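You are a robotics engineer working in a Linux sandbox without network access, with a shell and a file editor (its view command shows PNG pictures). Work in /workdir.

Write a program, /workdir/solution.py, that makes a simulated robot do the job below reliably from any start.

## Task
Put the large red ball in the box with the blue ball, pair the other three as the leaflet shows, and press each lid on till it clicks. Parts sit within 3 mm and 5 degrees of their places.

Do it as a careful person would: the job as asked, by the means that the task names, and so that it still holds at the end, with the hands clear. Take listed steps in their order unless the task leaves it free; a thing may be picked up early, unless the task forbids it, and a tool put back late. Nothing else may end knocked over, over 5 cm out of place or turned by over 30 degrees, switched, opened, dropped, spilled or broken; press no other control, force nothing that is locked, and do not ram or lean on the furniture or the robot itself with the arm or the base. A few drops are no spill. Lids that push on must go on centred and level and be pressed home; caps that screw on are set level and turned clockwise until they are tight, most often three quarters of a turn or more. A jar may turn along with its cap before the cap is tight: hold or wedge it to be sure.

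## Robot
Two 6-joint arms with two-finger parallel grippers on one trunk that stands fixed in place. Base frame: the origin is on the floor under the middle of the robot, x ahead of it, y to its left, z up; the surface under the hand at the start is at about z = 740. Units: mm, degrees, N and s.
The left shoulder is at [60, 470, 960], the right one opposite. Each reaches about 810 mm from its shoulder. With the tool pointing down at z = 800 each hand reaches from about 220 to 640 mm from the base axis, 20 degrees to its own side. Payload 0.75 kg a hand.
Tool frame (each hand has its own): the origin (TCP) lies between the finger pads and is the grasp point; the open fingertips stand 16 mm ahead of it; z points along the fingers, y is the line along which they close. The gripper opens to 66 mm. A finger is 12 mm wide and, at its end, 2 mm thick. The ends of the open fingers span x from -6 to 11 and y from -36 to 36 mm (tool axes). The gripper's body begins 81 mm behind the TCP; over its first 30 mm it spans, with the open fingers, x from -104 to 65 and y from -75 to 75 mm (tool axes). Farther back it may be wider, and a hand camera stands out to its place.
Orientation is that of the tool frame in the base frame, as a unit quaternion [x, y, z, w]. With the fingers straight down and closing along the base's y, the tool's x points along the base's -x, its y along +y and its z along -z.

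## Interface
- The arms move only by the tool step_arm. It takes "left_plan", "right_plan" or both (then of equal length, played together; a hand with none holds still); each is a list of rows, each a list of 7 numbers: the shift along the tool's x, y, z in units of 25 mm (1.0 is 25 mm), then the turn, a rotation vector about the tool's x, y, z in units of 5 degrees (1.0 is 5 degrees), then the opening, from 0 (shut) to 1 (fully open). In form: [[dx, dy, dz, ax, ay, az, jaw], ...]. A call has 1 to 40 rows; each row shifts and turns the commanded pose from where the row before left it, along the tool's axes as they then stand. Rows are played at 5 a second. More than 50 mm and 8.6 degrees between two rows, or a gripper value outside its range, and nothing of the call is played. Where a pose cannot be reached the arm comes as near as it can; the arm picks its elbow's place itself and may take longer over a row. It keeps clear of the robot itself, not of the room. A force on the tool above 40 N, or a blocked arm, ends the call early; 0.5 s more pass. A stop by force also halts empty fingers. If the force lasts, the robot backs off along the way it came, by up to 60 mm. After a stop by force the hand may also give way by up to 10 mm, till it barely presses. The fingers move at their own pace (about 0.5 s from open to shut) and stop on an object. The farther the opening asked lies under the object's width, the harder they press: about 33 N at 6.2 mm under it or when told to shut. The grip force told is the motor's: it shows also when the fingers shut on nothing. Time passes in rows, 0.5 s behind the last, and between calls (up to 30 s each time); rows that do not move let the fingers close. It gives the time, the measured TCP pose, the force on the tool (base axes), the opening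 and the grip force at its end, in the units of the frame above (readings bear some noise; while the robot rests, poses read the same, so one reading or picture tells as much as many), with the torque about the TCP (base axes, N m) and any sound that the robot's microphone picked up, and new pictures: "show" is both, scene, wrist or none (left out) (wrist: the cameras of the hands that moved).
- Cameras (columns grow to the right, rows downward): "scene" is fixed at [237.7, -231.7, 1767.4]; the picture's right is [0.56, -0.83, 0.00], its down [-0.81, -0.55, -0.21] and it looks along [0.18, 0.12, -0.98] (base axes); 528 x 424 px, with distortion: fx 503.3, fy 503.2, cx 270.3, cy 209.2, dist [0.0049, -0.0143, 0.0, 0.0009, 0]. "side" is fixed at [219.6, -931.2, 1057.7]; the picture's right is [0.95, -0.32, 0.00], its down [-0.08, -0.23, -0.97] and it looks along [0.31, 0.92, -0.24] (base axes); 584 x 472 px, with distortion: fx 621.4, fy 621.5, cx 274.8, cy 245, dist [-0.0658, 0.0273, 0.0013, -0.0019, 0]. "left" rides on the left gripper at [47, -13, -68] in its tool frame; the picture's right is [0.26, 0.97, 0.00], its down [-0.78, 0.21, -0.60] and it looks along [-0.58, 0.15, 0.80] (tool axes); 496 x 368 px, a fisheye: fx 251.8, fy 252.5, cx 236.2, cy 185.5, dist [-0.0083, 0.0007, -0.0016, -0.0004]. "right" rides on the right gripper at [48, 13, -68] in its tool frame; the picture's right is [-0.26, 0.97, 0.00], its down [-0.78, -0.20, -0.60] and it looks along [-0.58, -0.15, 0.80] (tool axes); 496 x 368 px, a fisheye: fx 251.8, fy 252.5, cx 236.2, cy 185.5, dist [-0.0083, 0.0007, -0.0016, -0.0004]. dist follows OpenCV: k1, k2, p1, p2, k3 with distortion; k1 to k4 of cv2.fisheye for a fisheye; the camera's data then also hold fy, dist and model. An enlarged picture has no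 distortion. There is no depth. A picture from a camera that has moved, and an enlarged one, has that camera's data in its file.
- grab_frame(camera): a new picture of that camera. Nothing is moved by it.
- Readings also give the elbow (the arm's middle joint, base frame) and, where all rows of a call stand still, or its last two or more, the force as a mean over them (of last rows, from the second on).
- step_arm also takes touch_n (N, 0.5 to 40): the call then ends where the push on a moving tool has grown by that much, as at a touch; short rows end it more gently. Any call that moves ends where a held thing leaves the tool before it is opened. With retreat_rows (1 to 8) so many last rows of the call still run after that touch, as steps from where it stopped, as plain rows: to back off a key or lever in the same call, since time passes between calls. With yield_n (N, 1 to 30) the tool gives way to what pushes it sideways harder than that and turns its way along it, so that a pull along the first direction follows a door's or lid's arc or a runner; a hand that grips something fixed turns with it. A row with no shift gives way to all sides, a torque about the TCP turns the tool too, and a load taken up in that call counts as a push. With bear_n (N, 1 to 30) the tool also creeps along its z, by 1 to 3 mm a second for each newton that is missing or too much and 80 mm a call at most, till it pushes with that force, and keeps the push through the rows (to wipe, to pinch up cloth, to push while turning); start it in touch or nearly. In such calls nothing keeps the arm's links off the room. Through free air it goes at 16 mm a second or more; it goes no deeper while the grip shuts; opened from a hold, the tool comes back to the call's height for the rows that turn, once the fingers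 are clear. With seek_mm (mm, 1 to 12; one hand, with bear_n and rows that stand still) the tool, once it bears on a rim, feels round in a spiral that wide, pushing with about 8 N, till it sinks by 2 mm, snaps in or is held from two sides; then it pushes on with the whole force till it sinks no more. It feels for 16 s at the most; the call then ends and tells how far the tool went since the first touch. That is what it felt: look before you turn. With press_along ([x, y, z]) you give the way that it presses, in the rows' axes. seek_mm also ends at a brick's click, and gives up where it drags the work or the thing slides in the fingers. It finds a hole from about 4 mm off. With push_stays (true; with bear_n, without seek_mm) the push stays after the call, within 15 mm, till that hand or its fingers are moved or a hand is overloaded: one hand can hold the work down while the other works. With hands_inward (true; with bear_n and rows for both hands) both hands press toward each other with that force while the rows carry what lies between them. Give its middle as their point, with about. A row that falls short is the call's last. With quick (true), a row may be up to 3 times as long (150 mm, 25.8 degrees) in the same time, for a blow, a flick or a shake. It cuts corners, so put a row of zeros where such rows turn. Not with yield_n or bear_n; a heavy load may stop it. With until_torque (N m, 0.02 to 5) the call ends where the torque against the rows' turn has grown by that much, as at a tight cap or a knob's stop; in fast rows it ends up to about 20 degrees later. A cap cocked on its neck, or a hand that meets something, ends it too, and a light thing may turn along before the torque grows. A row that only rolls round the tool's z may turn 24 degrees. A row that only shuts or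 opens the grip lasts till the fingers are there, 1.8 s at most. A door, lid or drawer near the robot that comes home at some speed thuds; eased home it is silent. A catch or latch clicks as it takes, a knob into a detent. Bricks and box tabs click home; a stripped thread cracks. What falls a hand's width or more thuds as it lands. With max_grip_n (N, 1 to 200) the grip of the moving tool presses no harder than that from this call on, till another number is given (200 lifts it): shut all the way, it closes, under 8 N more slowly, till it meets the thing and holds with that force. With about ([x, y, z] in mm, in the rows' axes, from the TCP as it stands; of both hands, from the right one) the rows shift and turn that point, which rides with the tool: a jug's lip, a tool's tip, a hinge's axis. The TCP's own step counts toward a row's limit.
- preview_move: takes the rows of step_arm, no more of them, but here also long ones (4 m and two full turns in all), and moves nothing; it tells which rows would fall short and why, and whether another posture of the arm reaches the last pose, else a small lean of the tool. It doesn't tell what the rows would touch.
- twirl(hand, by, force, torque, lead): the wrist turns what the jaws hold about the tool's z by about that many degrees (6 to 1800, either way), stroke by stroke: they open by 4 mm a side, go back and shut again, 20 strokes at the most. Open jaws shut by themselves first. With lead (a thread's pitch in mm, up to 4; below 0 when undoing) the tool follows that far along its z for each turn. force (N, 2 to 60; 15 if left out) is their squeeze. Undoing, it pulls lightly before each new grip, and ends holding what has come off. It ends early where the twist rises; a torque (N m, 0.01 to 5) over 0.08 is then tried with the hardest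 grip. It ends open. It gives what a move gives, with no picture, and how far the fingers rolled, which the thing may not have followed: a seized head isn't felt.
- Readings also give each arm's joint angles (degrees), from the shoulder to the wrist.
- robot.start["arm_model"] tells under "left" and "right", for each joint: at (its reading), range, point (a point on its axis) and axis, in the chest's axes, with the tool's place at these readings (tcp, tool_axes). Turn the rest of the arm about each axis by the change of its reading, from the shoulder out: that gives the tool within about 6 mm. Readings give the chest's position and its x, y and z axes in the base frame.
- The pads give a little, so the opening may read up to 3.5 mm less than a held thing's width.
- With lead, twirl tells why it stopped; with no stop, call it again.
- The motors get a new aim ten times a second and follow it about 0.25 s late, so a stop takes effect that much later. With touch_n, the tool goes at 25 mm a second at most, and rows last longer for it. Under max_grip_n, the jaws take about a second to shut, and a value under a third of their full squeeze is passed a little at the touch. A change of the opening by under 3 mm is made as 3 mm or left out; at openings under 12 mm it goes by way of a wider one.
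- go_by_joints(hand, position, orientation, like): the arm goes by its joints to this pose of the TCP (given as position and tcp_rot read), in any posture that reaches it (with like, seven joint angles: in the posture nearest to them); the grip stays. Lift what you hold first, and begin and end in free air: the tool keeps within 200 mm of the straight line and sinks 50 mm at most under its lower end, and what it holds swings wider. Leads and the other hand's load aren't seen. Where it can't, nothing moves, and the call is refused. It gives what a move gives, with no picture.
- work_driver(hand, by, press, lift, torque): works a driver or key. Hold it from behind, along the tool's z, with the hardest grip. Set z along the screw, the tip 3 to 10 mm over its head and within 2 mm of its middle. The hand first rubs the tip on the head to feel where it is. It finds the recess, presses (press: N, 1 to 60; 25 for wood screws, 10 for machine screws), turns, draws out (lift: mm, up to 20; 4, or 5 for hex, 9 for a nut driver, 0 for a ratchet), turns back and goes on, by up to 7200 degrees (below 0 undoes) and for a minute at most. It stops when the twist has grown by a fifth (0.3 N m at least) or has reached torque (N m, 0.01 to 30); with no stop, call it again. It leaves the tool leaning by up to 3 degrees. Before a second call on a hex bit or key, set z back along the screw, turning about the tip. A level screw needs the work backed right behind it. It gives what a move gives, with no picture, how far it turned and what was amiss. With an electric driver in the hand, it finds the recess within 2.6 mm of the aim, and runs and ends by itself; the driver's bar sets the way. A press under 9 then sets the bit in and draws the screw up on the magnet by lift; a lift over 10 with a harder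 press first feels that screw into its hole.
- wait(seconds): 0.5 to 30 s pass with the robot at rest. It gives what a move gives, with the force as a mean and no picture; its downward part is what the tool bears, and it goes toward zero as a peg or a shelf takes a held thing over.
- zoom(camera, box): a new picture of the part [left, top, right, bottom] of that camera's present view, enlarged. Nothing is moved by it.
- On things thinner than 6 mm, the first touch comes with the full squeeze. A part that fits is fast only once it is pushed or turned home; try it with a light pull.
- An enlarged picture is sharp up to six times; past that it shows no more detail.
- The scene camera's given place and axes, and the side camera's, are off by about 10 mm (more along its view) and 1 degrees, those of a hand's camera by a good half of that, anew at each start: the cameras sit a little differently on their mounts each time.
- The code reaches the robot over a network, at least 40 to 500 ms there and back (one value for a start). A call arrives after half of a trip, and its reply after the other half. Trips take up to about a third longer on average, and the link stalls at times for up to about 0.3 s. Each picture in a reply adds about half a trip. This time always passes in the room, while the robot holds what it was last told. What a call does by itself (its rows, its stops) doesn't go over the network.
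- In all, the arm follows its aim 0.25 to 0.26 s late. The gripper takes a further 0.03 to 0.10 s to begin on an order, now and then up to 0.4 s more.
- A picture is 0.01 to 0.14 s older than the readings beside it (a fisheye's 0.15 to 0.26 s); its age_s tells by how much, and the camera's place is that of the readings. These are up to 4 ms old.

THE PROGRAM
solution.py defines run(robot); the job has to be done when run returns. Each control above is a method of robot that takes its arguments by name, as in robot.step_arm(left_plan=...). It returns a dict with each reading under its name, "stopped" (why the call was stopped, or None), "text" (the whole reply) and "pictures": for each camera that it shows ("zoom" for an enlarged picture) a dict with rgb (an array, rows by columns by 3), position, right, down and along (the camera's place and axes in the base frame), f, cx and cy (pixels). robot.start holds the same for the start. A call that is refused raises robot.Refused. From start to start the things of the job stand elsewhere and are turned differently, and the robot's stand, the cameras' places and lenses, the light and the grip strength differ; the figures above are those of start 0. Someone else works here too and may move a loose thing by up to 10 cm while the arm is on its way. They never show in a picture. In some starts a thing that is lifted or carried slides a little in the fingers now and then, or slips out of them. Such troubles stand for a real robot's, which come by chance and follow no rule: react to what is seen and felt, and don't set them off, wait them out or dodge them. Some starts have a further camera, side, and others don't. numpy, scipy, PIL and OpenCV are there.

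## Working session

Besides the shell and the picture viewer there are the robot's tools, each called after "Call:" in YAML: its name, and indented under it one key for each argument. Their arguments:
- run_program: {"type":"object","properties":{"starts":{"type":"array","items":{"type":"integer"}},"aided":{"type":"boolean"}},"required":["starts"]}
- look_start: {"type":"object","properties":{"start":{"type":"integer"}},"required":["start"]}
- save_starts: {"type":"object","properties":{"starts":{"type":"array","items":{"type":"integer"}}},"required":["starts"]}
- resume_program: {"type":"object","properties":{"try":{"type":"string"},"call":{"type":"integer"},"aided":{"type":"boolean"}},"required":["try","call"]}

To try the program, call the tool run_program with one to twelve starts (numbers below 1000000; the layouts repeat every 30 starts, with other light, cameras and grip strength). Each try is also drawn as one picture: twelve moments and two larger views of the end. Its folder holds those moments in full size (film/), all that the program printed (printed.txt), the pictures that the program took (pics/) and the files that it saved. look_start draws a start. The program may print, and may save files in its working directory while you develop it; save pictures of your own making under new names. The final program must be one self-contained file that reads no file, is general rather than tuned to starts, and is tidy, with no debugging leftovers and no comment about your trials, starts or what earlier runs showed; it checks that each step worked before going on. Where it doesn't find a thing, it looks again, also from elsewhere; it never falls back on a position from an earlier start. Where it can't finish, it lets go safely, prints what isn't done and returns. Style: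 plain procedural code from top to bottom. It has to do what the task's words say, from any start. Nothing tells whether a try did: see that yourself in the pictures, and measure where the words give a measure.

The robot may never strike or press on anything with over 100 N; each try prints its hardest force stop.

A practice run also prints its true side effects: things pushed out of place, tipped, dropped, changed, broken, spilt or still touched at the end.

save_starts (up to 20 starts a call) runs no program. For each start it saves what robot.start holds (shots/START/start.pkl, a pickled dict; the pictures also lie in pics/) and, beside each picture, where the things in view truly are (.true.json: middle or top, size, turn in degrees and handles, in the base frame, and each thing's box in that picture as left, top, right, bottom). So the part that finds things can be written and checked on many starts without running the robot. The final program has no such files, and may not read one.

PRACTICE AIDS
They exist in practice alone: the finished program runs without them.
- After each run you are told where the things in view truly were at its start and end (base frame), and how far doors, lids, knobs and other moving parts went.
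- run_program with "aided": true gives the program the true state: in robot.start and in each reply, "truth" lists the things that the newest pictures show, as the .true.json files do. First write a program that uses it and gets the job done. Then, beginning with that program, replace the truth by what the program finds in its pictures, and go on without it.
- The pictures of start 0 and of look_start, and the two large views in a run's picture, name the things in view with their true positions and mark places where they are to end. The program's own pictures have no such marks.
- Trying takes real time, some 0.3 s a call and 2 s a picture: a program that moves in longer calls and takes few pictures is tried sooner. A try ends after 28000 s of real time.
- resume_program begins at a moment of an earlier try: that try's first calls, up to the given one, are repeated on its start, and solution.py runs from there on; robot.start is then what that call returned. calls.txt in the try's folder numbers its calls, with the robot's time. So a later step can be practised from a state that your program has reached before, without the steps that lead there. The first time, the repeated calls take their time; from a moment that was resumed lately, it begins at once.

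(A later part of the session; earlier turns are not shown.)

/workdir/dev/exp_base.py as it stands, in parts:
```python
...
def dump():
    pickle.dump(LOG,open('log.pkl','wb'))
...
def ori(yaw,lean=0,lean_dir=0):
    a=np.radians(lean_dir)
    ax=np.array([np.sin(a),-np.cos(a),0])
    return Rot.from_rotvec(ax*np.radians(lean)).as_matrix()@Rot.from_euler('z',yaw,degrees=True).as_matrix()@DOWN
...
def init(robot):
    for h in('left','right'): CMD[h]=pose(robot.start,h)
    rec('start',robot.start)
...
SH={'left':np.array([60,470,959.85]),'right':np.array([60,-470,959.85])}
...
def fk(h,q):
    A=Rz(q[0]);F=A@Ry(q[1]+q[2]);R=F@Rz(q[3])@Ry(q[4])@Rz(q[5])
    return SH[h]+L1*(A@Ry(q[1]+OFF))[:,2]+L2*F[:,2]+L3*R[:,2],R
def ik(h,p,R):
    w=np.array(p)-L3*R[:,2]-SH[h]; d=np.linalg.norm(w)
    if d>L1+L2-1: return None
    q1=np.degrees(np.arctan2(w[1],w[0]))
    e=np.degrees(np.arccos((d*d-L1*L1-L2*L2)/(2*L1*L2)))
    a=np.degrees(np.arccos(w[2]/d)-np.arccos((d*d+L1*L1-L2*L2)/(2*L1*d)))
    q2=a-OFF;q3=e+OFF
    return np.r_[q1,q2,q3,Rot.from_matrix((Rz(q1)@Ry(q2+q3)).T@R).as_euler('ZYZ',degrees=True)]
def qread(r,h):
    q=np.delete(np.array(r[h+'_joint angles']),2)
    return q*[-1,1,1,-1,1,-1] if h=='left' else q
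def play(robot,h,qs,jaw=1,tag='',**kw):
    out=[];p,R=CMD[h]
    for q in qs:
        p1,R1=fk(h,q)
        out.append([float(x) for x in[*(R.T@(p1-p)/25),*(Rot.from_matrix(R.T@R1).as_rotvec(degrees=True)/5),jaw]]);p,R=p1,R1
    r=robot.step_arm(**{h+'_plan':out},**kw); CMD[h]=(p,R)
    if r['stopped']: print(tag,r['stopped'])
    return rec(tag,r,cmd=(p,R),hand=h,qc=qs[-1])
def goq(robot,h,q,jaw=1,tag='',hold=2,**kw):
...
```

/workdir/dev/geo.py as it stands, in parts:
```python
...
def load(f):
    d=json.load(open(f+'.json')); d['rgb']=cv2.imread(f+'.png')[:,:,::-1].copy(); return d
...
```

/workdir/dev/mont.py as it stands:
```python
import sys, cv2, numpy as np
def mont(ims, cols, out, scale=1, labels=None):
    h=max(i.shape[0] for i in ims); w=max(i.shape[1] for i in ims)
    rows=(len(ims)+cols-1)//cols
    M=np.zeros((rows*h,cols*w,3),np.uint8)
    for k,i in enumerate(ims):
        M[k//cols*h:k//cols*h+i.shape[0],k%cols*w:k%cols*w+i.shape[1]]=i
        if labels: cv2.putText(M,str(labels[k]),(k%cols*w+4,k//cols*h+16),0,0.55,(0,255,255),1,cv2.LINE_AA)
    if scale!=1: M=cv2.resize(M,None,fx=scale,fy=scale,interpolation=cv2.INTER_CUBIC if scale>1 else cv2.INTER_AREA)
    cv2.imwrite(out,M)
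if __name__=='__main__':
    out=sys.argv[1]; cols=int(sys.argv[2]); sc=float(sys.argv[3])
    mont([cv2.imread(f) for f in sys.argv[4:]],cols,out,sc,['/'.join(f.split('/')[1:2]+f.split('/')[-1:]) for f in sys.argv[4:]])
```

View /workdir/tmp/a.png

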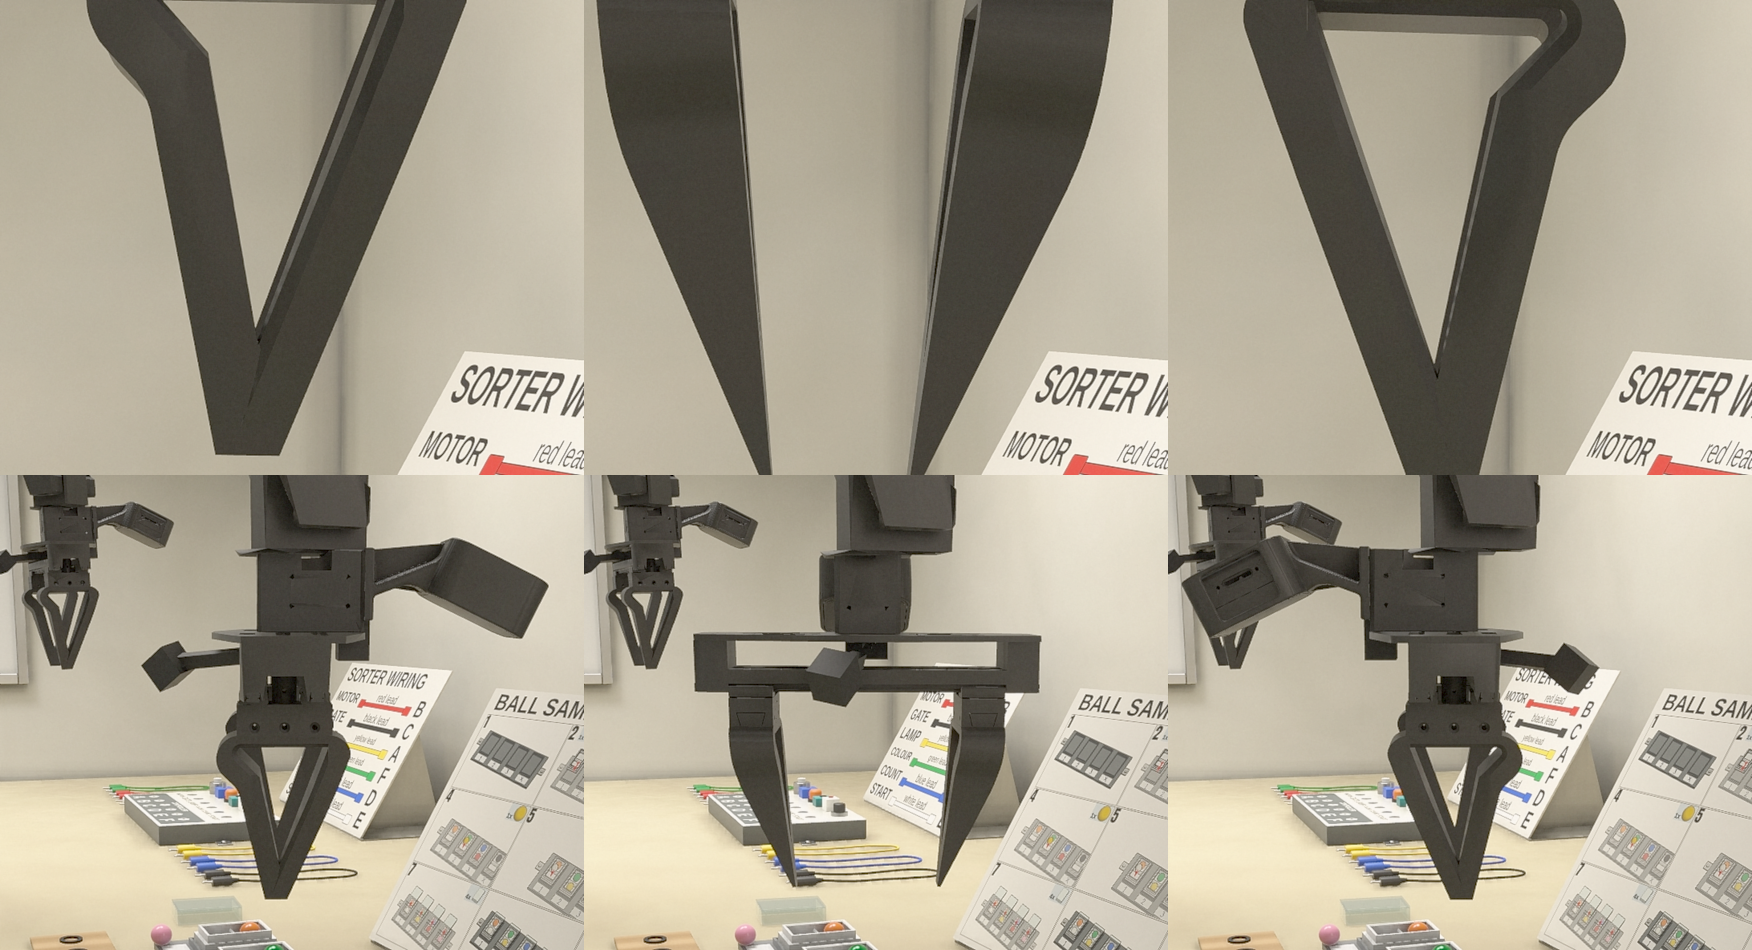

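```bash
cd /workdir; mkdir -p src; cat > src/p1_geometry.py <<'E'
"""Pairs the loose balls with those in the sample boxes and presses the four lids on."""
import cv2
import numpy as np
from scipy.optimize import least_squares
from scipy.spatial.transform import Rotation

# The leaflet's steps in their order: (loose ball, the boxed ball that it joins).
PAIRS = (("red", "blue"), ("yellow", "green"), ("white", "orange"), ("pink", "black"))
HANDS = ("left", "right")
SIDE = {"left": 1, "right": -1}

# Sizes in mm. Heights on the rack are counted from the table.
TABLE = 740.0
BALL = 11.0
BOX_Y = (120.0, 40.0, -40.0, -120.0)
SEAT_X, SEAT_Z = 17.0, 23.0
SHOULDER_Z, RIM_Z = 22.0, 30.0
LID = np.array([37.0, 24.0, 9.4])
UP = np.array([0.0, 0.0, 1.0])


# ---------------------------------------------------------------- poses

def turn(vector):
    return Rotation.from_rotvec(vector, degrees=True).as_matrix()


def turn_of(matrix):
    return Rotation.from_matrix(matrix).as_rotvec(degrees=True)


def about_y(angle):
    c, s = np.cos(np.radians(angle)), np.sin(np.radians(angle))
    return np.array([[c, 0, s], [0, 1, 0], [-s, 0, c]])


def about_z(angle):
    c, s = np.cos(np.radians(angle)), np.sin(np.radians(angle))
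    return np.array([[c, -s, 0], [s, c, 0], [0, 0, 1]])


def pose(position, axes=np.eye(3)):
    frame = np.eye(4)
    frame[:3, :3], frame[:3, 3] = axes, position
    return frame


def inverse(frame):
    return pose(-frame[:3, 3] @ frame[:3, :3], frame[:3, :3].T)


def apply(frame, points):
    return np.asarray(points, float) @ frame[:3, :3].T + frame[:3, 3]


def raised(frame, height):
    return pose(height * UP) @ frame


def nudge(step, centre):
    """The motion that turns by step[3:] about centre and shifts by step[:3]."""
    axes = turn(step[3:])
    return pose(centre - axes @ centre + step[:3], axes)


def gap(frame, other):
    """Shift and turn that lead from other to frame."""
    return np.r_[frame[:3, 3] - other[:3, 3], turn_of(frame[:3, :3] @ other[:3, :3].T)]


def heading(frame):
    return np.degrees(np.arctan2(frame[1, 0], frame[0, 0]))


def tilt(frame):
    return np.degrees(np.arccos(np.clip(frame[2, 2], -1, 1)))


def unit(vectors):
    return vectors / (np.linalg.norm(vectors, axis=-1, keepdims=True) + 1e-12)


def length(vector):
    return float(np.linalg.norm(vector))


# ---------------------------------------------------------------- cameras

def told_camera(picture):
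    axes = np.array([picture["right"], picture["down"], picture["along"]]).T
    return pose(picture["position"], Rotation.from_matrix(axes).as_matrix())


def project(picture, points):
    """Pixels of points that are given in the camera's frame."""
    x, y, z = points[..., 0], points[..., 1], points[..., 2]
    if picture.get("model") == "fisheye":
        k = picture["dist"]
        radius = np.hypot(x, y) + 1e-9
        angle = np.arctan2(radius, z)
        a2 = np.minimum(angle * angle, 2.5)
        scale = angle * (1 + a2 * (k[0] + a2 * (k[1] + a2 * (k[2] + a2 * k[3])))) / radius
        x, y = x * scale, y * scale
    else:
        z = np.maximum(z, 1.0)
        x, y = x / z, y / z
        if picture.get("dist") is not None:
            k1, k2, p1, p2, k3 = picture["dist"]
            r2 = np.minimum(x * x + y * y, 1.0)
            gain = 1 + r2 * (k1 + r2 * (k2 + r2 * k3))
            x, y = (x * gain + 2 * p1 * x * y + p2 * (r2 + 2 * x * x),
                    y * gain + 2 * p2 * x * y + p1 * (r2 + 2 * y * y))
    return np.stack([picture["cx"] + picture["f"] * x,
                     picture["cy"] + picture.get("fy", picture["f"]) * y], -1)


def rays(picture, pixels):
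    """Unit directions in the camera's frame for pixels."""
    focal = np.array([picture["f"], picture.get("fy", picture["f"])])
    pixels = np.asarray(pixels, float)
    flat = (pixels - [picture["cx"], picture["cy"]]) / focal
    for _ in range(6):
        if picture.get("model") == "fisheye":
            angle = np.linalg.norm(flat, axis=-1, keepdims=True)
            ray = np.concatenate([unit(flat) * np.sin(angle), np.cos(angle)], -1)
        else:
            ray = unit(np.concatenate([flat, np.ones_like(flat[..., :1])], -1))
        flat = flat + (pixels - project(picture, 1000 * ray)) / focal
    return ray


def pixels_of(picture, points):
    return project(picture, apply(inverse(picture["camera"]), points))


def on_level(picture, pixels, height):
    """Where the rays of these pixels meet a level plane."""
    camera = picture["camera"]
    ray = rays(picture, pixels) @ camera[:3, :3].T
    return camera[:3, 3] + ray * ((height - camera[2, 3]) / np.minimum(ray[..., 2:], -1e-3))


def sample(image, pixels):
    """Interpolated values of an image at pixels."""
    flat = np.asarray(pixels, np.float32).reshape(-1, 1, 2)
    parts = [cv2.remap(image, flat[i:i + 30000], None, cv2.INTER_LINEAR, borderMode=cv2.BORDER_REPLICATE)
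             for i in range(0, len(flat), 30000)]
    return np.concatenate(parts or [np.zeros(0)]).reshape(np.shape(pixels)[:-1] + image.shape[2:])


def in_view(picture, pixels):
    """Which pixels lie in the picture and are hidden neither by a finger nor by the lens's rim."""
    rows, columns = picture["free"].shape
    u = np.clip(np.rint(pixels[..., 0]), 0, columns - 1).astype(int)
    v = np.clip(np.rint(pixels[..., 1]), 0, rows - 1).astype(int)
    return picture["free"][v, u]


def disc(radius):
    return cv2.getStructuringElement(cv2.MORPH_ELLIPSE, (2 * int(radius) + 1,) * 2)


def prepared(picture):
    """Adds the layers that edges are sought in: brightness, and warmth (tan is high, clear plastic low)."""
    picture = dict(picture)
    rgb = cv2.GaussianBlur(np.asarray(picture["rgb"], np.float32), (0, 0), 0.6)
    grey = rgb.mean(2)
    bright = np.percentile(grey, 85)
    warmth = (rgb[..., 0] - 0.5 * (rgb[..., 1] + rgb[..., 2])) / (grey + 0.1 * bright)
    free = np.zeros(grey.shape, bool)
    free[3:-3, 3:-3] = True
    picture.update(colour=rgb, layers=np.dstack([grey / bright, 3 * warmth]).astype(np.float32), free=free,
                   camera=told_camera(picture))
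    return picture
E
cat > src/p2_edges.py <<'E'


# ---------------------------------------------------------------- edge models and their fit

def edge_points(start, end, higher, layer, spacing, weight=1.0):
    """Rows of: point, direction, side on which the layer is higher, layer, weight."""
    start, end = np.array(start, float), np.array(end, float)
    count = max(2, int(length(end - start) / spacing))
    points = start + np.outer((np.arange(count) + 0.5) / count, end - start)
    return np.c_[points, np.tile(np.r_[unit(end - start), higher, layer, weight], (count, 1))]


def rectangle_points(centre, half_x, half_y, inside, layer, spacing, weight=1.0):
    corners = np.array(centre) + np.array([[-1, -1, 0], [1, -1, 0], [1, 1, 0], [-1, 1, 0]]) * [half_x, half_y, 0]
    inward = np.array([[0, 1, 0], [-1, 0, 0], [0, -1, 0], [1, 0, 0]])
    return np.vstack([edge_points(corners[i], corners[(i + 1) % 4], inside * inward[i], layer, spacing, weight)
                      for i in range(4)])


def hidden_by_block(points, eye, low, high):
    way = eye - points
    way = np.where(np.abs(way) < 1e-9, 1e-9, way)
    a, b = (np.array(low) - points) / way, (np.array(high) - points) / way
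    enter, leave = np.minimum(a, b).max(1), np.maximum(a, b).min(1)
    return (enter < leave) & (leave > 0) & (enter < 1)


def hidden_by_ball(points, eye, centre, radius):
    way = unit(eye - points)
    along = ((centre - points) * way).sum(1)
    return (along > 0) & (np.linalg.norm(points + along[:, None] * way - centre, axis=1) < radius)


def rack_edges(eye, lidded=(), balls=()):
    """The rack's edges that can be seen from eye, all in the rack's frame."""
    parts = [rectangle_points((-12.7, 0, 8), 62.2, 165, -1, 1, 6, 0.5),
             rectangle_points((-12.7, 0, 0), 62.2, 165, -1, 1, 6, 0.3)]
    parts[0] = parts[0][((eye - parts[0][:, :3]) * parts[0][:, 6:9]).sum(1) < 0]
    blocks = [((-74.7, -164.8, 0.1), (49.3, 164.8, 7.8))]
    for box, y in enumerate(BOX_Y):
        parts.append(rectangle_points((-58.1, y, 8.1), 13, 28, 1, 0, 3))
        parts.append(rectangle_points((0, y, SHOULDER_Z), 37, 24, 1, 0, 3, 0.4 if box in lidded else 1))
        if box not in lidded:
            rim = rectangle_points((0, y, RIM_Z), 33.2, 20.2, 1, 0, 2.5)
            outward = -((eye - rim[:, :3]) * rim[:, 6:9]).sum(1) / (eye[2] - RIM_Z)
            parts.append(rim[(outward > 0.1) | (outward < -0.6)])
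            parts.append(rectangle_points((0, y, RIM_Z - 0.2), 29.8, 16.8, -1, 0, 2.5, 0.6))
        else:
            blocks.append(((-37, y - 24, SHOULDER_Z + 1), (37, y + 24, SHOULDER_Z + 19)))
        blocks += [((-41.5, y - 28.5, 8), (41.5, y + 28.5, 15)), ((-36.8, y - 23.8, 8), (36.8, y + 23.8, 21.8)),
                   ((-33.4, y - 20.4, 8), (33.4, y + 20.4, 29.6))]
    edges = np.vstack(parts)
    for low, high in blocks:
        edges = edges[~hidden_by_block(edges[:, :3], eye, low, high)]
    for centre in [np.array([SEAT_X, y, SEAT_Z]) for y in BOX_Y] + list(balls):
        edges = edges[~hidden_by_ball(edges[:, :3], eye, centre, BALL + 0.7)]
    return edges


def edge_view(picture, seen, edges):
    """Pixels of edge points, and the normals there that point to the higher side."""
    at, ahead, beside = (project(picture, apply(seen, edges[:, :3] + 0.2 * offset))
                         for offset in (0, edges[:, 3:6], edges[:, 6:9]))
    normal = unit(ahead - at) @ np.array([[0, 1], [-1, 0]])
    return at, normal * np.sign(((beside - at) * normal).sum(1, keepdims=True))


def edge_slopes(picture, at, normal, layer, reach):
    """The layer's rise along each normal, in half pixels from -reach to reach."""
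    steps = np.arange(-reach - 1, reach + 1.1, 0.5)
    line = at[:, None] + steps[None, :, None] * normal[:, None]
    across = (normal @ np.array([[0, 1], [-1, 0]]))[:, None]
    values = sum(sample(picture["layers"], line + k * across) for k in (-1.5, 0, 1.5)) / 3
    values = values[np.arange(len(at)), :, layer.astype(int)]
    return steps[2:-2], values[:, 4:] - values[:, :-4]


def refine_fit(picture, seen, guess, model, centre, spread, reaches):
    """Pulls the pose of a model in the camera's frame onto the edges in the picture."""
    failed = dict(seen=seen, score=0.0, share=0.0, count=0, doubt=np.diag(spread ** 2))
    for reach in reaches:
        edges = model(inverse(seen)[:3, 3])
        at, normal = edge_view(picture, seen, edges)
        keep = in_view(picture, at)
        edges, at, normal = edges[keep], at[keep], normal[keep]
        if len(edges) < 20:
            return failed
        steps, slope = edge_slopes(picture, at, normal, edges[:, 9], reach + 1)
        before, middle, after = slope[:, :-2], slope[:, 1:-1], slope[:, 2:]
        strength = np.where((middle >= before) & (middle > after), np.clip(middle / 0.12 - 0.15, 0, 1), 0)
        offsets = steps[1:-1] + 0.25 * (before - after) / np.minimum(before - 2 * middle + after, -1e-6)
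        offsets = np.where(strength > 0, offsets, 0)
        jacobian = np.stack([((project(picture, apply(seen @ nudge(0.05 * step, centre), edges[:, :3])) - at)
                              * normal).sum(1) / 0.05 for step in np.eye(6)], 1)
        so_far = gap(inverse(guess) @ seen @ pose(centre), pose(centre))
        step, index = np.zeros(6), np.arange(len(at))
        for width in (0.7 * reach, 0.5 * reach, 0.35 * reach):
            miss = offsets - (jacobian @ step)[:, None]
            liking = strength / (1 + (miss / width) ** 2) ** 2
            best = liking.argmax(1)
            weight = liking[index, best] * edges[:, 10]
            normal_matrix = jacobian.T @ (jacobian * weight[:, None]) + np.diag(spread ** -2.0)
            step = np.linalg.solve(normal_matrix, jacobian.T @ (weight * offsets[index, best]) - so_far / spread ** 2)
        seen = seen @ nudge(step, centre)
    penalty = 0.3 * (((so_far + step) / spread) ** 2).sum()
    return dict(seen=seen, score=weight.sum() - penalty, share=weight.sum() / edges[:, 10].sum(), count=len(edges),
                doubt=np.linalg.inv(normal_matrix))


def likely_poses(picture, guess, model, centre, spread, wanted):
    """Poses about the guess at which the model lies on edges, found by a shrinking random search."""
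    edges = model(inverse(guess)[:3, 3])
    at, normal = edge_view(picture, guess, edges)
    size = np.array(picture["free"].shape[::-1])
    near = np.flatnonzero((np.abs(at - size / 2) < size / 2 + 20).all(1))
    near = near[::max(1, len(near) // 250)]
    if len(near) < 20:
        return []
    edges, normal = edges[near], normal[near]
    layer, index = edges[:, 9].astype(int), np.arange(len(edges))
    random = np.random.default_rng(0)
    steps = random.normal(size=(1500, 6)) * spread
    for blur, scatter in ((3.0, 0.25), (2.0, 0.1), (1.3, 0.0)):
        layers = cv2.GaussianBlur(picture["layers"], (0, 0), blur)
        points = np.einsum("nij,mj->nmi", turn(steps[:, 3:]), edges[:, :3] - centre) + centre + steps[:, None, :3]
        at = project(picture, apply(guess, points))
        slope = sum(sample(np.gradient(layers, axis=1 - axis), at)[:, index, layer] * normal[:, axis]
                    for axis in (0, 1))
        score = (np.clip(slope * blur / 0.06, -0.5, 1) * in_view(picture, at) * edges[:, 10]).sum(1)
        order = np.argsort(0.3 * ((steps / spread) ** 2).sum(1) - score)[:40]
        steps, at = steps[order], at[order]
        if scatter:
            steps = np.vstack([steps, np.repeat(steps, 15, 0) + random.normal(size=(600, 6)) * spread * scatter])
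    chosen = []
    for i in range(len(steps)):
        if len(chosen) < wanted and all(np.abs(at[i] - at[j]).mean() > 1.5 for j in chosen):
            chosen.append(i)
    return [guess @ nudge(steps[i], centre) for i in chosen]


def fit_model(picture, guess, model, centre, spread, enough):
    """Best pose of a model in the camera's frame; spread is the guess's doubt in mm and degrees about centre."""
    centre, spread = np.array(centre, float), np.array(spread, float)
    reaches = (8, 6, 4, 3, 2.5, 2.5)
    best = refine_fit(picture, guess, guess, model, centre, spread, reaches)
    if best["share"] < enough:
        for start in likely_poses(picture, guess, model, centre, spread, 4):
            fit = refine_fit(picture, start, guess, model, centre, spread, reaches[1:])
            if fit["score"] > best["score"]:
                best = fit
    return best
E
cat > dev/lib.py <<'E'
import glob,pickle,sys,time
for _f in sorted(glob.glob('/workdir/src/p*.py')): exec(compile(open(_f).read(),_f,'exec'))
from mont import mont
np.set_printoptions(suppress=True,linewidth=200,precision=2)
def draw(pic,seen,model,im=None,col=(0,0,255),sc=2):
    if im is None: im=cv2.resize(np.ascontiguousarray(pic['rgb'][:,:,::-1]),None,fx=sc,fy=sc,interpolation=cv2.INTER_CUBIC)
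    e=model(inverse(seen)[:3,3]); at,n=edge_view(pic,seen,e)
    for u in at[in_view(pic,at)]: cv2.circle(im,tuple(int(round(x*16)) for x in (u+.5)*sc-.5),14,col,-1,cv2.LINE_AA,4)
    return im
E
cat > dev/a2.py <<'E'
from lib import *
import exp_base as eb
out={}
for s in (1,4,11):
    L=pickle.load(open(f'/workdir/runs/006_start{s}/log.pkl','rb'))
    c=np.mean([t['centre'] for t in L[0]['truth'] if t['name']=='sample box'],0); rack=pose([c[0],c[1],740])
    ims=[];lab=[];D=[];t0=time.time()
    for r in L[1:]:
        if not r.get('pictures'): continue
        h=r['hand'];p=prepared(r['pictures'][h])
        dark=cv2.morphologyEx((p['layers'][...,0]<.3).astype(np.uint8),cv2.MORPH_OPEN,disc(4))
        p['free']&=cv2.dilate(dark,disc(3))==0
        tool=pose(*eb.pose(r,h))
        f=fit_model(p,inverse(p['camera'])@rack,rack_edges,apply(inverse(rack),p['camera'][:3,3]),[7,7,7,3,3,3],.9)
        cam=rack@inverse(f['seen'])
        D.append(dict(h=h,tag=r['tag'],cam=cam,told=p['camera'],tool=tool,q=eb.qread(r,h),qc=r['qc'],share=f['share'],doubt=f['doubt']))
        ims.append(draw(p,f['seen'],rack_edges));lab.append('%.2f %d'%(f['share'],f['count']))
    print(s,time.time()-t0,np.array([d['share'] for d in D]))
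    out[s]=D
    o=np.argsort([d['share'] for d in D]); o=[o[0],o[3],o[10],o[30]]
    mont([ims[i] for i in o],2,f'/workdir/tmp/r{s}.png',.8,[lab[i] for i in o])
pickle.dump(out,open('/workdir/tmp/cal.pkl','wb'))
E
cd dev; python3 a2.py
```

```text
1 21.910735607147217 [0.72 0.77 0.75 0.76 0.51 0.71 0.75 0.78 0.75 0.74 0.75 0.77 0.79 0.79 0.77 0.76 0.8  0.77 0.8  0.74 0.65 0.8  0.75 0.79 0.75 0.7  0.74 0.67 0.67 0.68 0.68 0.74 0.69 0.68 0.71 0.7  0.79 0.8  0.73
 0.78 0.79 0.7  0.63 0.7  0.75 0.73 0.62 0.71 0.68 0.71 0.72 0.72 0.73 0.71 0.72 0.71 0.73 0.71 0.72 0.71]
4 19.641695261001587 [0.66 0.69 0.72 0.69 0.73 0.66 0.7  0.6  0.63 0.72 0.75 0.66 0.72 0.75 0.74 0.77 0.7  0.75 0.74 0.68 0.69 0.72 0.74 0.76 0.75 0.73 0.69 0.72 0.69 0.67 0.73 0.66 0.66 0.74 0.65 0.69 0.73 0.7  0.76
 0.65 0.77 0.55 0.74 0.71 0.67 0.74 0.67 0.64 0.6  0.63 0.63 0.62 0.64 0.62 0.62 0.63 0.63 0.62 0.68 0.62]
11 18.71072506904602 [0.62 0.7  0.69 0.6  0.62 0.61 0.71 0.7  0.69 0.68 0.68 0.63 0.76 0.72 0.71 0.72 0.76 0.68 0.69 0.73 0.64 0.7  0.7  0.71 0.83 0.76 0.75 0.68 0.79 0.7  0.76 0.74 0.71 0.7  0.75 0.73 0.8  0.77 0.78
 0.78 0.72 0.76 0.75 0.82 0.81 0.77 0.82 0.78 0.79 0.79 0.77 0.78 0.77 0.78 0.76 0.77 0.75 0.77 0.77 0.78]
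```

View /workdir/tmp/r4.png

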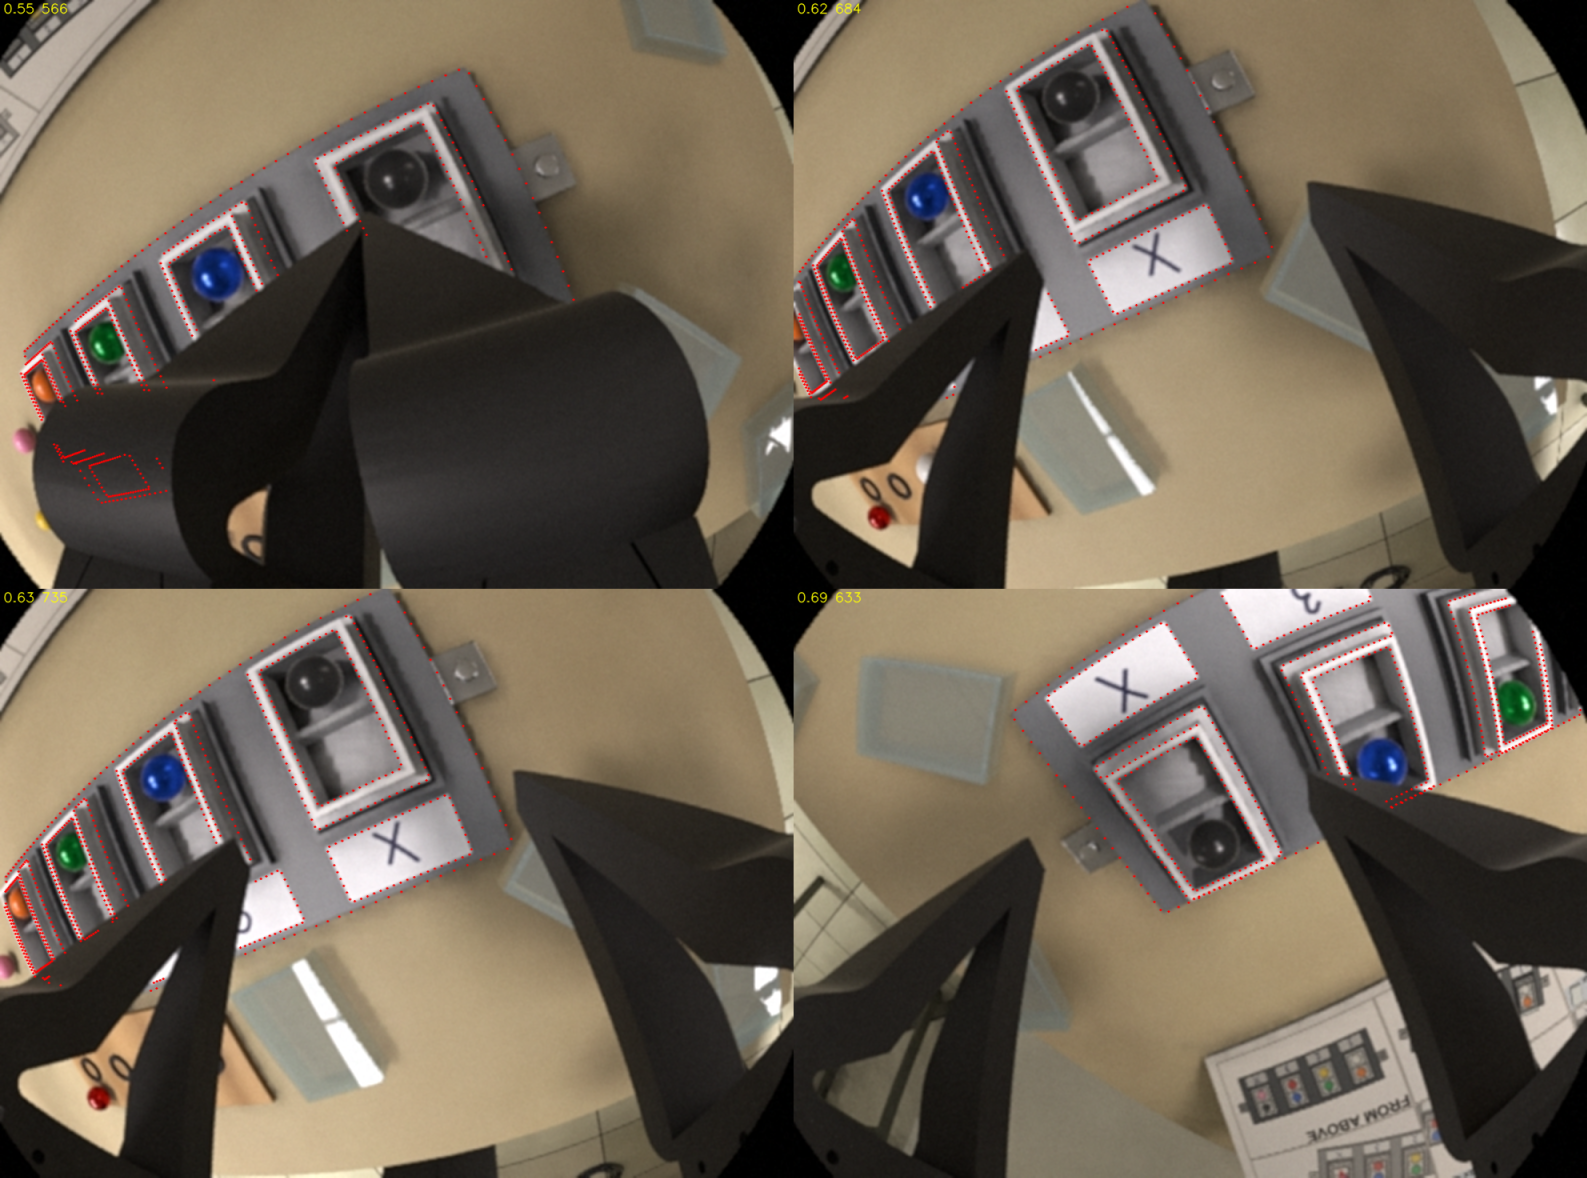

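```bash
cd /workdir/dev; cat > a3.py <<'E'
from lib import *
import exp_base as eb
out=pickle.load(open('/workdir/tmp/cal.pkl','rb'))
def loads(q):
    A=about_z(q[0]);F=A@about_y(q[1]+q[2]);G=F@about_z(q[3]);R=G@about_y(q[4])@about_z(q[5])
    e=306*(A@about_y(q[1]+11.2))[:,2];w=e+300*F[:,2];c=w+R@[-10,0,90]
    ms=[(0.8,e*.7),(0.75,(e+w)/2),(0.8,c)]
    ax=[(A[:,2],0*e,0),(A[:,1],0*e,0),(A[:,1],e,1),(F[:,2],w,2),(G[:,1],w,2),(R[:,2],w,2)]
    return np.array([sum(np.cross(p-o,[0,0,-9.81e-3*m])@a for m,p in ms[k:]) for a,o,k in ax])
for s,DD in out.items():
  for h in HANDS:
    D=[d for d in DD if d['h']==h]
    prev=None;sg=np.zeros(6)
    for d in D:
        d['qq']=(eb.ik(h,d['tool'][:3,3],d['tool'][:3,:3])+d['q'])/2
        if prev is not None: sg=np.clip(sg+(d['qq']-prev)*2,-1,1)
        d['sg']=sg;prev=d['qq'];d['tau']=loads(d['qq'])
    M=inverse(D[0]['tool'])@D[0]['told']
    def res(x,mode):
        r=[]
        for d in D:
            dq=x[:6]+(mode>0)*x[12:18]*d['tau']+(mode in(2,4))*x[18:24]*d['sg']+(mode>=3)*x[24:30]*np.tanh(d['tau']/.05)*[0,0,0,1,1,1]
            g=gap(pose(*eb.fk(h,d['qq']+dq)),d['cam']@inverse(nudge(x[6:12],M[:3,3])@M)); r.append(g*[1,1,1,3,3,3])
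        return np.r_[np.ravel(r),x/20]
    for mode in (0,1,2,3,4):
        o=least_squares(res,np.zeros(30),args=(mode,),max_nfev=6);r=o.fun[:-30].reshape(-1,6)/[1,1,1,3,3,3]
        print(s,h,mode,r.std(0),*( ['\n   off',o.x[:6],'mount',o.x[6:12],'\n   flex',o.x[12:18],'dir',o.x[18:24],'play',o.x[27:]] if mode==4 else []))
E
python3 a3.py
```

```text
1 left 0 [1.42 1.01 0.72 0.1  0.14 0.1 ]
1 left 1 [1.36 0.96 0.53 0.12 0.16 0.08]
1 left 2 [1.34 0.9  0.49 0.14 0.18 0.08]
1 left 3 [1.34 0.9  0.53 0.15 0.14 0.09]
1 left 4 [1.32 0.85 0.49 0.16 0.16 0.09] 
   off [-0.19 -2.87  2.39 -1.47 -3.54  0.67] mount [ 7.79  1.66 -9.31  0.02  0.4  -2.36] 
   flex [ 0.    0.1   0.03 -0.25  0.74  0.19] dir [ 0.01 -0.02 -0.03  0.05  0.07 -0.01] play [ 0.26 -0.01  0.42]
1 right 0 [0.27 0.22 0.31 0.15 0.16 0.08]
1 right 1 [0.27 0.22 0.3  0.14 0.16 0.08]
1 right 2 [0.26 0.22 0.3  0.14 0.16 0.08]
1 right 3 [0.27 0.22 0.3  0.14 0.16 0.08]
1 right 4 [0.27 0.21 0.3  0.14 0.16 0.08] 
   off [-0.54 -0.24  0.73  1.35 -0.33 -2.18] mount [-5.59 -7.05  2.22 -0.14 -0.36  2.27] 
   flex [-0.   -0.   -0.12 -0.11 -0.4  -0.01] dir [-0.   -0.   -0.02 -0.01 -0.01 -0.02] play [0.03 0.01 0.18]
4 left 0 [0.82 0.79 0.56 0.12 0.19 0.11]
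4 left 1 [0.7  0.64 0.43 0.18 0.2  0.07]
4 left 2 [0.51 0.62 0.38 0.17 0.2  0.08]
4 left 3 [0.66 0.66 0.41 0.18 0.19 0.07]
4 left 4 [0.5  0.62 0.38 0.17 0.2  0.08] 
   off [ 0.72 -2.28  1.98 -2.78 -1.62  0.93] mount [  2.67   2.1  -10.78   0.05   0.17  -1.38] 
   flex [-0.    0.1  -0.01  0.56 -1.12  0.27] dir [ 0.03 -0.08 -0.14 -0.01 -0.02  0.  ] play [0.01 0.1  0.62]
4 right 0 [0.43 0.42 0.55 0.21 0.15 0.14]
4 right 1 [0.46 0.37 0.44 0.22 0.14 0.14]
4 right 2 [0.45 0.35 0.42 0.22 0.13 0.14]
4 right 3 [0.44 0.38 0.44 0.22 0.14 0.14]
4 right 4 [0.42 0.36 0.42 0.22 0.14 0.14] 
   off [-0.94  0.73 -0.66  1.69  2.14  0.6 ] mount [-3.04 -0.08  2.09  0.32 -0.17 -0.01] 
   flex [ 0.   -0.01 -0.21 -0.6   0.08  0.64] dir [-0.02 -0.02  0.01 -0.03  0.01 -0.02] play [ 0.17 -0.12 -0.08]
11 left 0 [0.35 0.75 0.7  0.24 0.15 0.15]
11 left 1 [0.43 0.68 0.61 0.23 0.15 0.13]
11 left 2 [0.43 0.68 0.57 0.23 0.15 0.12]
11 left 3 [0.42 0.71 0.61 0.22 0.15 0.12]
11 left 4 [0.41 0.71 0.57 0.22 0.15 0.12] 
   off [ 0.96  1.31 -1.08 -0.81  2.1   3.89] mount [  6.2    3.17 -10.01  -0.03   0.67  -0.06] 
   flex [ 0.   -0.07  0.04 -0.07 -3.32 -0.03] dir [-0.01  0.01  0.02  0.   -0.06 -0.03] play [ 0.01  0.15 -0.1 ]
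11 right 0 [0.34 0.31 0.32 0.08 0.13 0.07]
11 right 1 [0.31 0.27 0.32 0.07 0.14 0.07]
11 right 2 [0.27 0.23 0.31 0.07 0.13 0.07]
11 right 3 [0.32 0.26 0.32 0.07 0.13 0.07]
11 right 4 [0.28 0.22 0.31 0.07 0.13 0.07] 
   off [ 0.84  0.5   0.12 -2.27 -0.7  -0.22] mount [ 0.89 -0.71 -8.82 -0.5  -0.04  0.56] 
   flex [ 0.   -0.   -0.08 -0.09 -0.75  0.43] dir [-0.03  0.02 -0.01 -0.   -0.04 -0.  ] play [-0.    0.11  0.18]
```

```bash
cd /workdir/dev; python3 - <<'E'
s=open('a3.py').read()
s=s[:s.index('    def res')]+'''    def res(x,mode):
        r=[]
        for d in D:
            dq=x[:6]+('f' in mode)*x[12:18]*d['tau']+('d' in mode)*x[18:24]*d['sg']+('g' in mode)*x[30:36]*(d['qq']-D[3]['qq'])/100
            g=gap(nudge(x[24:30]*(['t' in mode]*3+['r' in mode]*3),eb.SH[h])@pose(*eb.fk(h,d['qq']+dq)),d['cam']@inverse(nudge(x[6:12],M[:3,3])@M)); r.append(g*[1,1,1,3,3,3])
        return np.r_[np.ravel(r),x/20]
    for mode in ('t','tr','g','tf','td'):
        o=least_squares(res,np.zeros(36),args=(mode,),max_nfev=4);r=o.fun[:-36].reshape(-1,6)/[1,1,1,3,3,3]
        print(s,h,mode,r.std(0),*( ['\\n   off',o.x[:6],'mount',o.x[6:12],'base',o.x[24:27],M[:3,3]] if mode=='t' else []))
'''
open('a4.py','w').write(s)
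E
python3 a4.py; cd ..; python3 dev/mont.py tmp/a.png 4 0.7 shots/{1,4,11,15}/pics/000_left.png shots/{1,4,11,15}/pics/000_right.png
```

```text
1 left t [3.89 1.59 1.77 0.19 0.44 0.25] 
   off [-0.43 -2.38  1.3  -1.56 -1.6  -0.  ] mount [ 3.95  1.21 -0.62 -0.13  0.84 -1.83] base [-0.87  0.97  0.12] [ 46.31 -12.45 -66.97]
1 left tr [3.71 1.54 1.89 0.17 0.46 0.22]
1 left g [3.89 1.55 1.41 0.19 0.46 0.25]
1 left tf [3.31 1.49 1.82 0.18 0.38 0.19]
1 left td [3.84 1.48 1.57 0.2  0.44 0.22]
1 right t [1.58 2.17 0.57 0.33 0.29 0.12] 
   off [-0.39  0.12  0.06  1.05 -0.31 -1.29] mount [-3.69 -4.78  0.33  0.19 -0.6   1.76] base [ 0.08  0.01 -0.  ] [ 47.02  13.66 -67.09]
1 right tr [1.52 2.15 0.5  0.3  0.26 0.16]
1 right g [1.5  2.14 0.52 0.29 0.29 0.21]
1 right tf [1.51 2.15 0.49 0.34 0.29 0.09]
1 right td [1.64 2.11 0.55 0.32 0.28 0.13]
4 left t [1.85 1.13 0.67 0.14 0.19 0.11] 
   off [ 0.51 -2.05  1.68 -2.82 -0.83  0.74] mount [ 2.13  1.92 -2.43  0.04  0.15 -1.3 ] base [-0.84  1.11  0.61] [ 47.27 -12.43 -68.26]
4 left tr [1.84 1.09 0.71 0.14 0.21 0.1 ]
4 left g [1.51 0.97 0.4  0.18 0.19 0.13]
4 left tf [1.44 0.94 0.69 0.2  0.2  0.13]
4 left td [1.32 1.16 0.56 0.13 0.19 0.14]
4 right t [0.39 0.28 0.52 0.17 0.14 0.1 ] 
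   off [-0.74  0.16 -0.42  1.66  1.74  0.77] mount [-3.05 -0.05  2.23  0.25 -0.18  0.14] base [3.14 0.42 0.01] [ 46.84  12.65 -67.36]
4 right tr [0.36 0.36 0.38 0.14 0.13 0.07]
4 right g [0.48 0.34 0.44 0.19 0.14 0.13]
4 right tf [0.42 0.25 0.43 0.18 0.13 0.09]
4 right td [0.39 0.29 0.45 0.17 0.13 0.09]
11 left t [2.08 1.39 1.18 0.29 0.22 0.19] 
   off [ 0.66 -0.5  -0.23 -0.67  2.33  3.09] mount [ 3.72  2.29 -0.88 -0.13  0.83  0.39] base [ 0.83 -0.4   0.72] [ 47.34 -12.48 -68.47]
11 left tr [2.07 1.38 1.25 0.28 0.22 0.19]
11 left g [1.94 1.35 1.12 0.27 0.22 0.29]
11 left tf [1.88 1.35 1.07 0.28 0.23 0.22]
11 left td [2.02 1.35 1.15 0.29 0.23 0.18]
11 right t [0.51 0.3  0.51 0.07 0.13 0.07] 
   off [ 0.84  0.04  0.16 -2.26 -0.56 -0.26] mount [ 0.8  -0.76 -4.18 -0.48 -0.06  0.55] base [-0.75  1.19  1.74] [ 48.32  11.89 -67.43]
11 right tr [0.43 0.24 0.32 0.07 0.12 0.07]
11 right g [0.42 0.3  0.42 0.1  0.13 0.12]
11 right tf [0.38 0.29 0.38 0.1  0.12 0.09]
11 right td [0.46 0.33 0.45 0.07 0.12 0.07]
```

View /workdir/tmp/a.png

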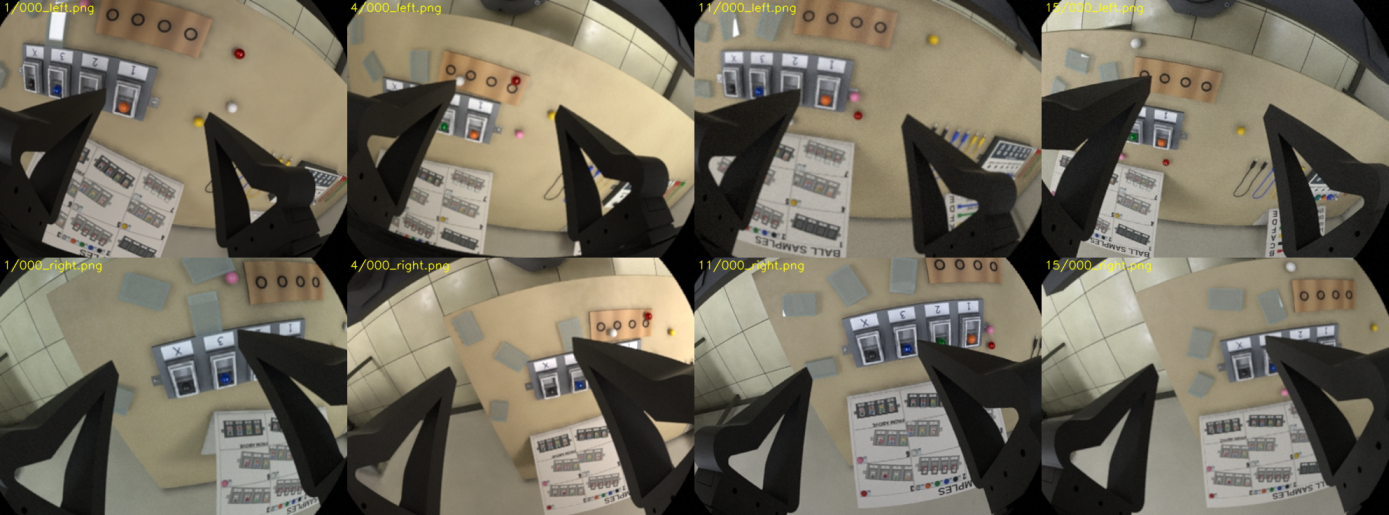

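```bash
cd /workdir/dev; python3 - <<'E'
s=open('a4.py').read()
s=s[:s.index('    for mode in')]+'''    for mode in ('','t','tr','g','f','d','tfd'):
        x=np.zeros(36)
        for it in range(2):
            r0=res(x,mode);J=np.array([(res(x+.01*e,mode)-r0)/.01 for e in np.eye(36)]).T; x=x-np.linalg.lstsq(J,r0,rcond=None)[0]
        r=res(x,mode)[:-36].reshape(-1,6)/[1,1,1,3,3,3]
        print(s,h,mode,r.std(0),*( ['off',x[:6],'mount',x[6:12]] if mode=='' else [x[12:18],x[18:24],x[24:27]] if mode=='tfd' else []))
'''
open('a4.py','w').write(s)
E
python3 a4.py
```

```text
1 left  [1.42 1.01 0.72 0.1  0.14 0.1 ] off [-0.16 -1.81  2.38 -1.62 -3.6   0.68] mount [  7.97   1.68 -11.11   0.01   0.47  -2.37]
1 left t [1.31 0.5  0.37 0.09 0.14 0.09]
1 left tr [1.34 0.38 0.31 0.09 0.14 0.08]
1 left g [1.29 0.76 0.54 0.14 0.18 0.12]
1 left f [1.36 0.96 0.53 0.12 0.16 0.08]
1 left d [1.39 0.85 0.69 0.14 0.18 0.11]
1 left tfd [1.28 0.43 0.38 0.11 0.14 0.08] [-0.   -0.02  0.01  0.34  0.82  2.89] [-0.01 -0.    0.01  0.01  0.06 -0.04] [-7.77  1.61  5.06]
1 right  [0.27 0.22 0.31 0.15 0.16 0.08] off [-0.53 -0.28  0.34  1.35 -0.35 -2.16] mount [-5.62 -7.05  2.43 -0.15 -0.38  2.24]
1 right t [0.33 0.25 0.3  0.12 0.14 0.07]
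1 right tr [0.35 0.24 0.28 0.11 0.13 0.06]
1 right g [0.27 0.22 0.31 0.13 0.16 0.08]
1 right f [0.27 0.22 0.3  0.14 0.16 0.08]
1 right d [0.27 0.22 0.3  0.14 0.16 0.08]
1 right tfd [0.33 0.25 0.29 0.11 0.13 0.07] [ 0.   -0.03 -0.05 -0.   -0.12  2.09] [-0.01 -0.01 -0.02 -0.02 -0.01 -0.01] [ 2.18 -2.16  4.06]
4 left  [0.82 0.78 0.56 0.12 0.19 0.11] off [ 0.74 -1.21  1.8  -2.84 -1.7   0.88] mount [  2.68   2.   -12.21   0.08   0.15  -1.35]
4 left t [0.37 0.24 0.35 0.1  0.19 0.1 ]
4 left tr [0.36 0.25 0.29 0.1  0.19 0.09]
4 left g [0.52 0.43 0.55 0.14 0.19 0.13]
4 left f [0.7  0.64 0.43 0.18 0.2  0.07]
4 left d [0.62 0.75 0.54 0.12 0.2  0.12]
4 left tfd [0.32 0.25 0.33 0.11 0.19 0.07] [ 0.   -0.02 -0.05 -0.05 -0.1   6.93] [ 0.01 -0.03 -0.06 -0.02 -0.03  0.  ] [-5.16  2.37  3.84]
4 right  [0.43 0.42 0.55 0.21 0.15 0.14] off [-0.92  0.5  -1.24  1.76  2.09  0.64] mount [-3.28 -0.04  3.23  0.27 -0.22 -0.05]
4 right t [0.33 0.29 0.44 0.11 0.14 0.07]
4 right tr [0.32 0.24 0.37 0.1  0.14 0.06]
4 right g [0.48 0.33 0.44 0.19 0.14 0.13]
4 right f [0.46 0.37 0.44 0.22 0.14 0.14]
4 right d [0.43 0.4  0.46 0.21 0.14 0.14]
4 right tfd [0.32 0.25 0.42 0.1  0.14 0.07] [-0.   -0.03  0.08  0.3   0.1   0.18] [-0.   -0.02 -0.02 -0.01  0.   -0.  ] [ 7.1  -1.99  2.81]
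11 left  [0.35 0.75 0.7  0.24 0.15 0.15] off [ 0.93  0.59 -0.88 -0.79  2.08  3.84] mount [ 6.08  3.07 -8.9   0.02  0.64 -0.03]
11 left t [0.3  0.33 0.52 0.19 0.15 0.1 ]
11 left tr [0.29 0.33 0.49 0.18 0.16 0.1 ]
11 left g [0.47 0.58 0.64 0.23 0.15 0.14]
11 left f [0.43 0.68 0.61 0.23 0.15 0.13]
11 left d [0.36 0.68 0.68 0.26 0.14 0.15]
11 left tfd [0.31 0.35 0.48 0.18 0.16 0.09] [-0.    0.02  0.16 -0.2  -0.77  0.95] [ 0.01  0.02  0.04  0.02  0.01 -0.  ] [ 9.84  1.16 -1.85]
11 right  [0.34 0.31 0.32 0.08 0.13 0.07] off [ 0.84  0.44 -0.11 -2.28 -0.66 -0.24] mount [ 0.87 -0.75 -8.48 -0.48 -0.04  0.58]
11 right t [0.24 0.28 0.33 0.07 0.12 0.07]
11 right tr [0.26 0.18 0.27 0.07 0.12 0.07]
11 right g [0.23 0.24 0.31 0.07 0.13 0.08]
11 right f [0.31 0.27 0.32 0.07 0.14 0.07]
11 right d [0.28 0.26 0.3  0.07 0.13 0.07]
11 right tfd [0.24 0.23 0.31 0.07 0.12 0.07] [-0.   -0.01 -0.04  0.13  0.33  3.66] [-0.02  0.01 -0.01  0.01 -0.03 -0.  ] [-2.26  1.29  1.21]
```

```bash
cd /workdir; cat dev/exp_base.py - > solution.py <<'E'
def run(robot):
    init(robot); h='right'
    rng=np.random.default_rng(1)
    goq(robot,'left',ik('left',[330,400,950],ori(0)))
    q0=ik(h,[470,-60,830],ori(0,22))
    goq(robot,h,q0,tag='go')
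    q=q0
    for j,d in ((0,.05),(1,.1),(2,.1)):
        for s in [1]*18+[-1]*26:
            q=q.copy();q[j]+=d*s;play(robot,h,[q],tag='fine%d'%j)
    T=[q0+rng.uniform(-.5,.5,6) for i in range(12)]
    A=np.array([.7,1.4,1.1,.8,.8,1.1])
    for t in T: play(robot,h,[t+A*(1-i/24)*(-1)**i*.7 for i in range(25)],tag='d1')
    for t in T: play(robot,h,[t+A*(1-i/38)*(-1)**(i//2) for i in range(39)],tag='d2')
    for t in T: play(robot,h,[t+A*(1-i/38)*(-1)**i for i in range(39)],tag='d3')
    for t in T: play(robot,h,[t-2*A]*3+[t-2*A*(1-i/10) for i in range(11)],tag='ramp')
    for t in T: play(robot,h,[t-2*A]*3+[t],tag='jump')
    dump()
E
cat > dev/a5.py <<'E'
import sys,glob
from exp_base import *
np.set_printoptions(suppress=True,linewidth=250,precision=2)
for d in sys.argv[1:]:
    L=pickle.load(open(d+'/log.pkl','rb'));h='right'
    for j,ax in enumerate(([-.707,.707,0],[0,0,-1],[0,0,-1])):
        P=np.array([pose(r,h)[0]@ax for r in L if r['tag']=='fine%d'%j]); print(j,' '.join('%.1f'%x for x in np.diff(P)))
    for t in ('d1','d2','d3','ramp','jump'):
        E=np.array([pose(r,h)[0]-r['cmd'][0] for r in L if r['tag']==t]);Q=np.array([r['qc']-qread(r,h) for r in L if r['tag']==t])
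        print(t,E.mean(0),E.std(0),Q.mean(0),Q.std(0))
E
```

```text
(no output)
```

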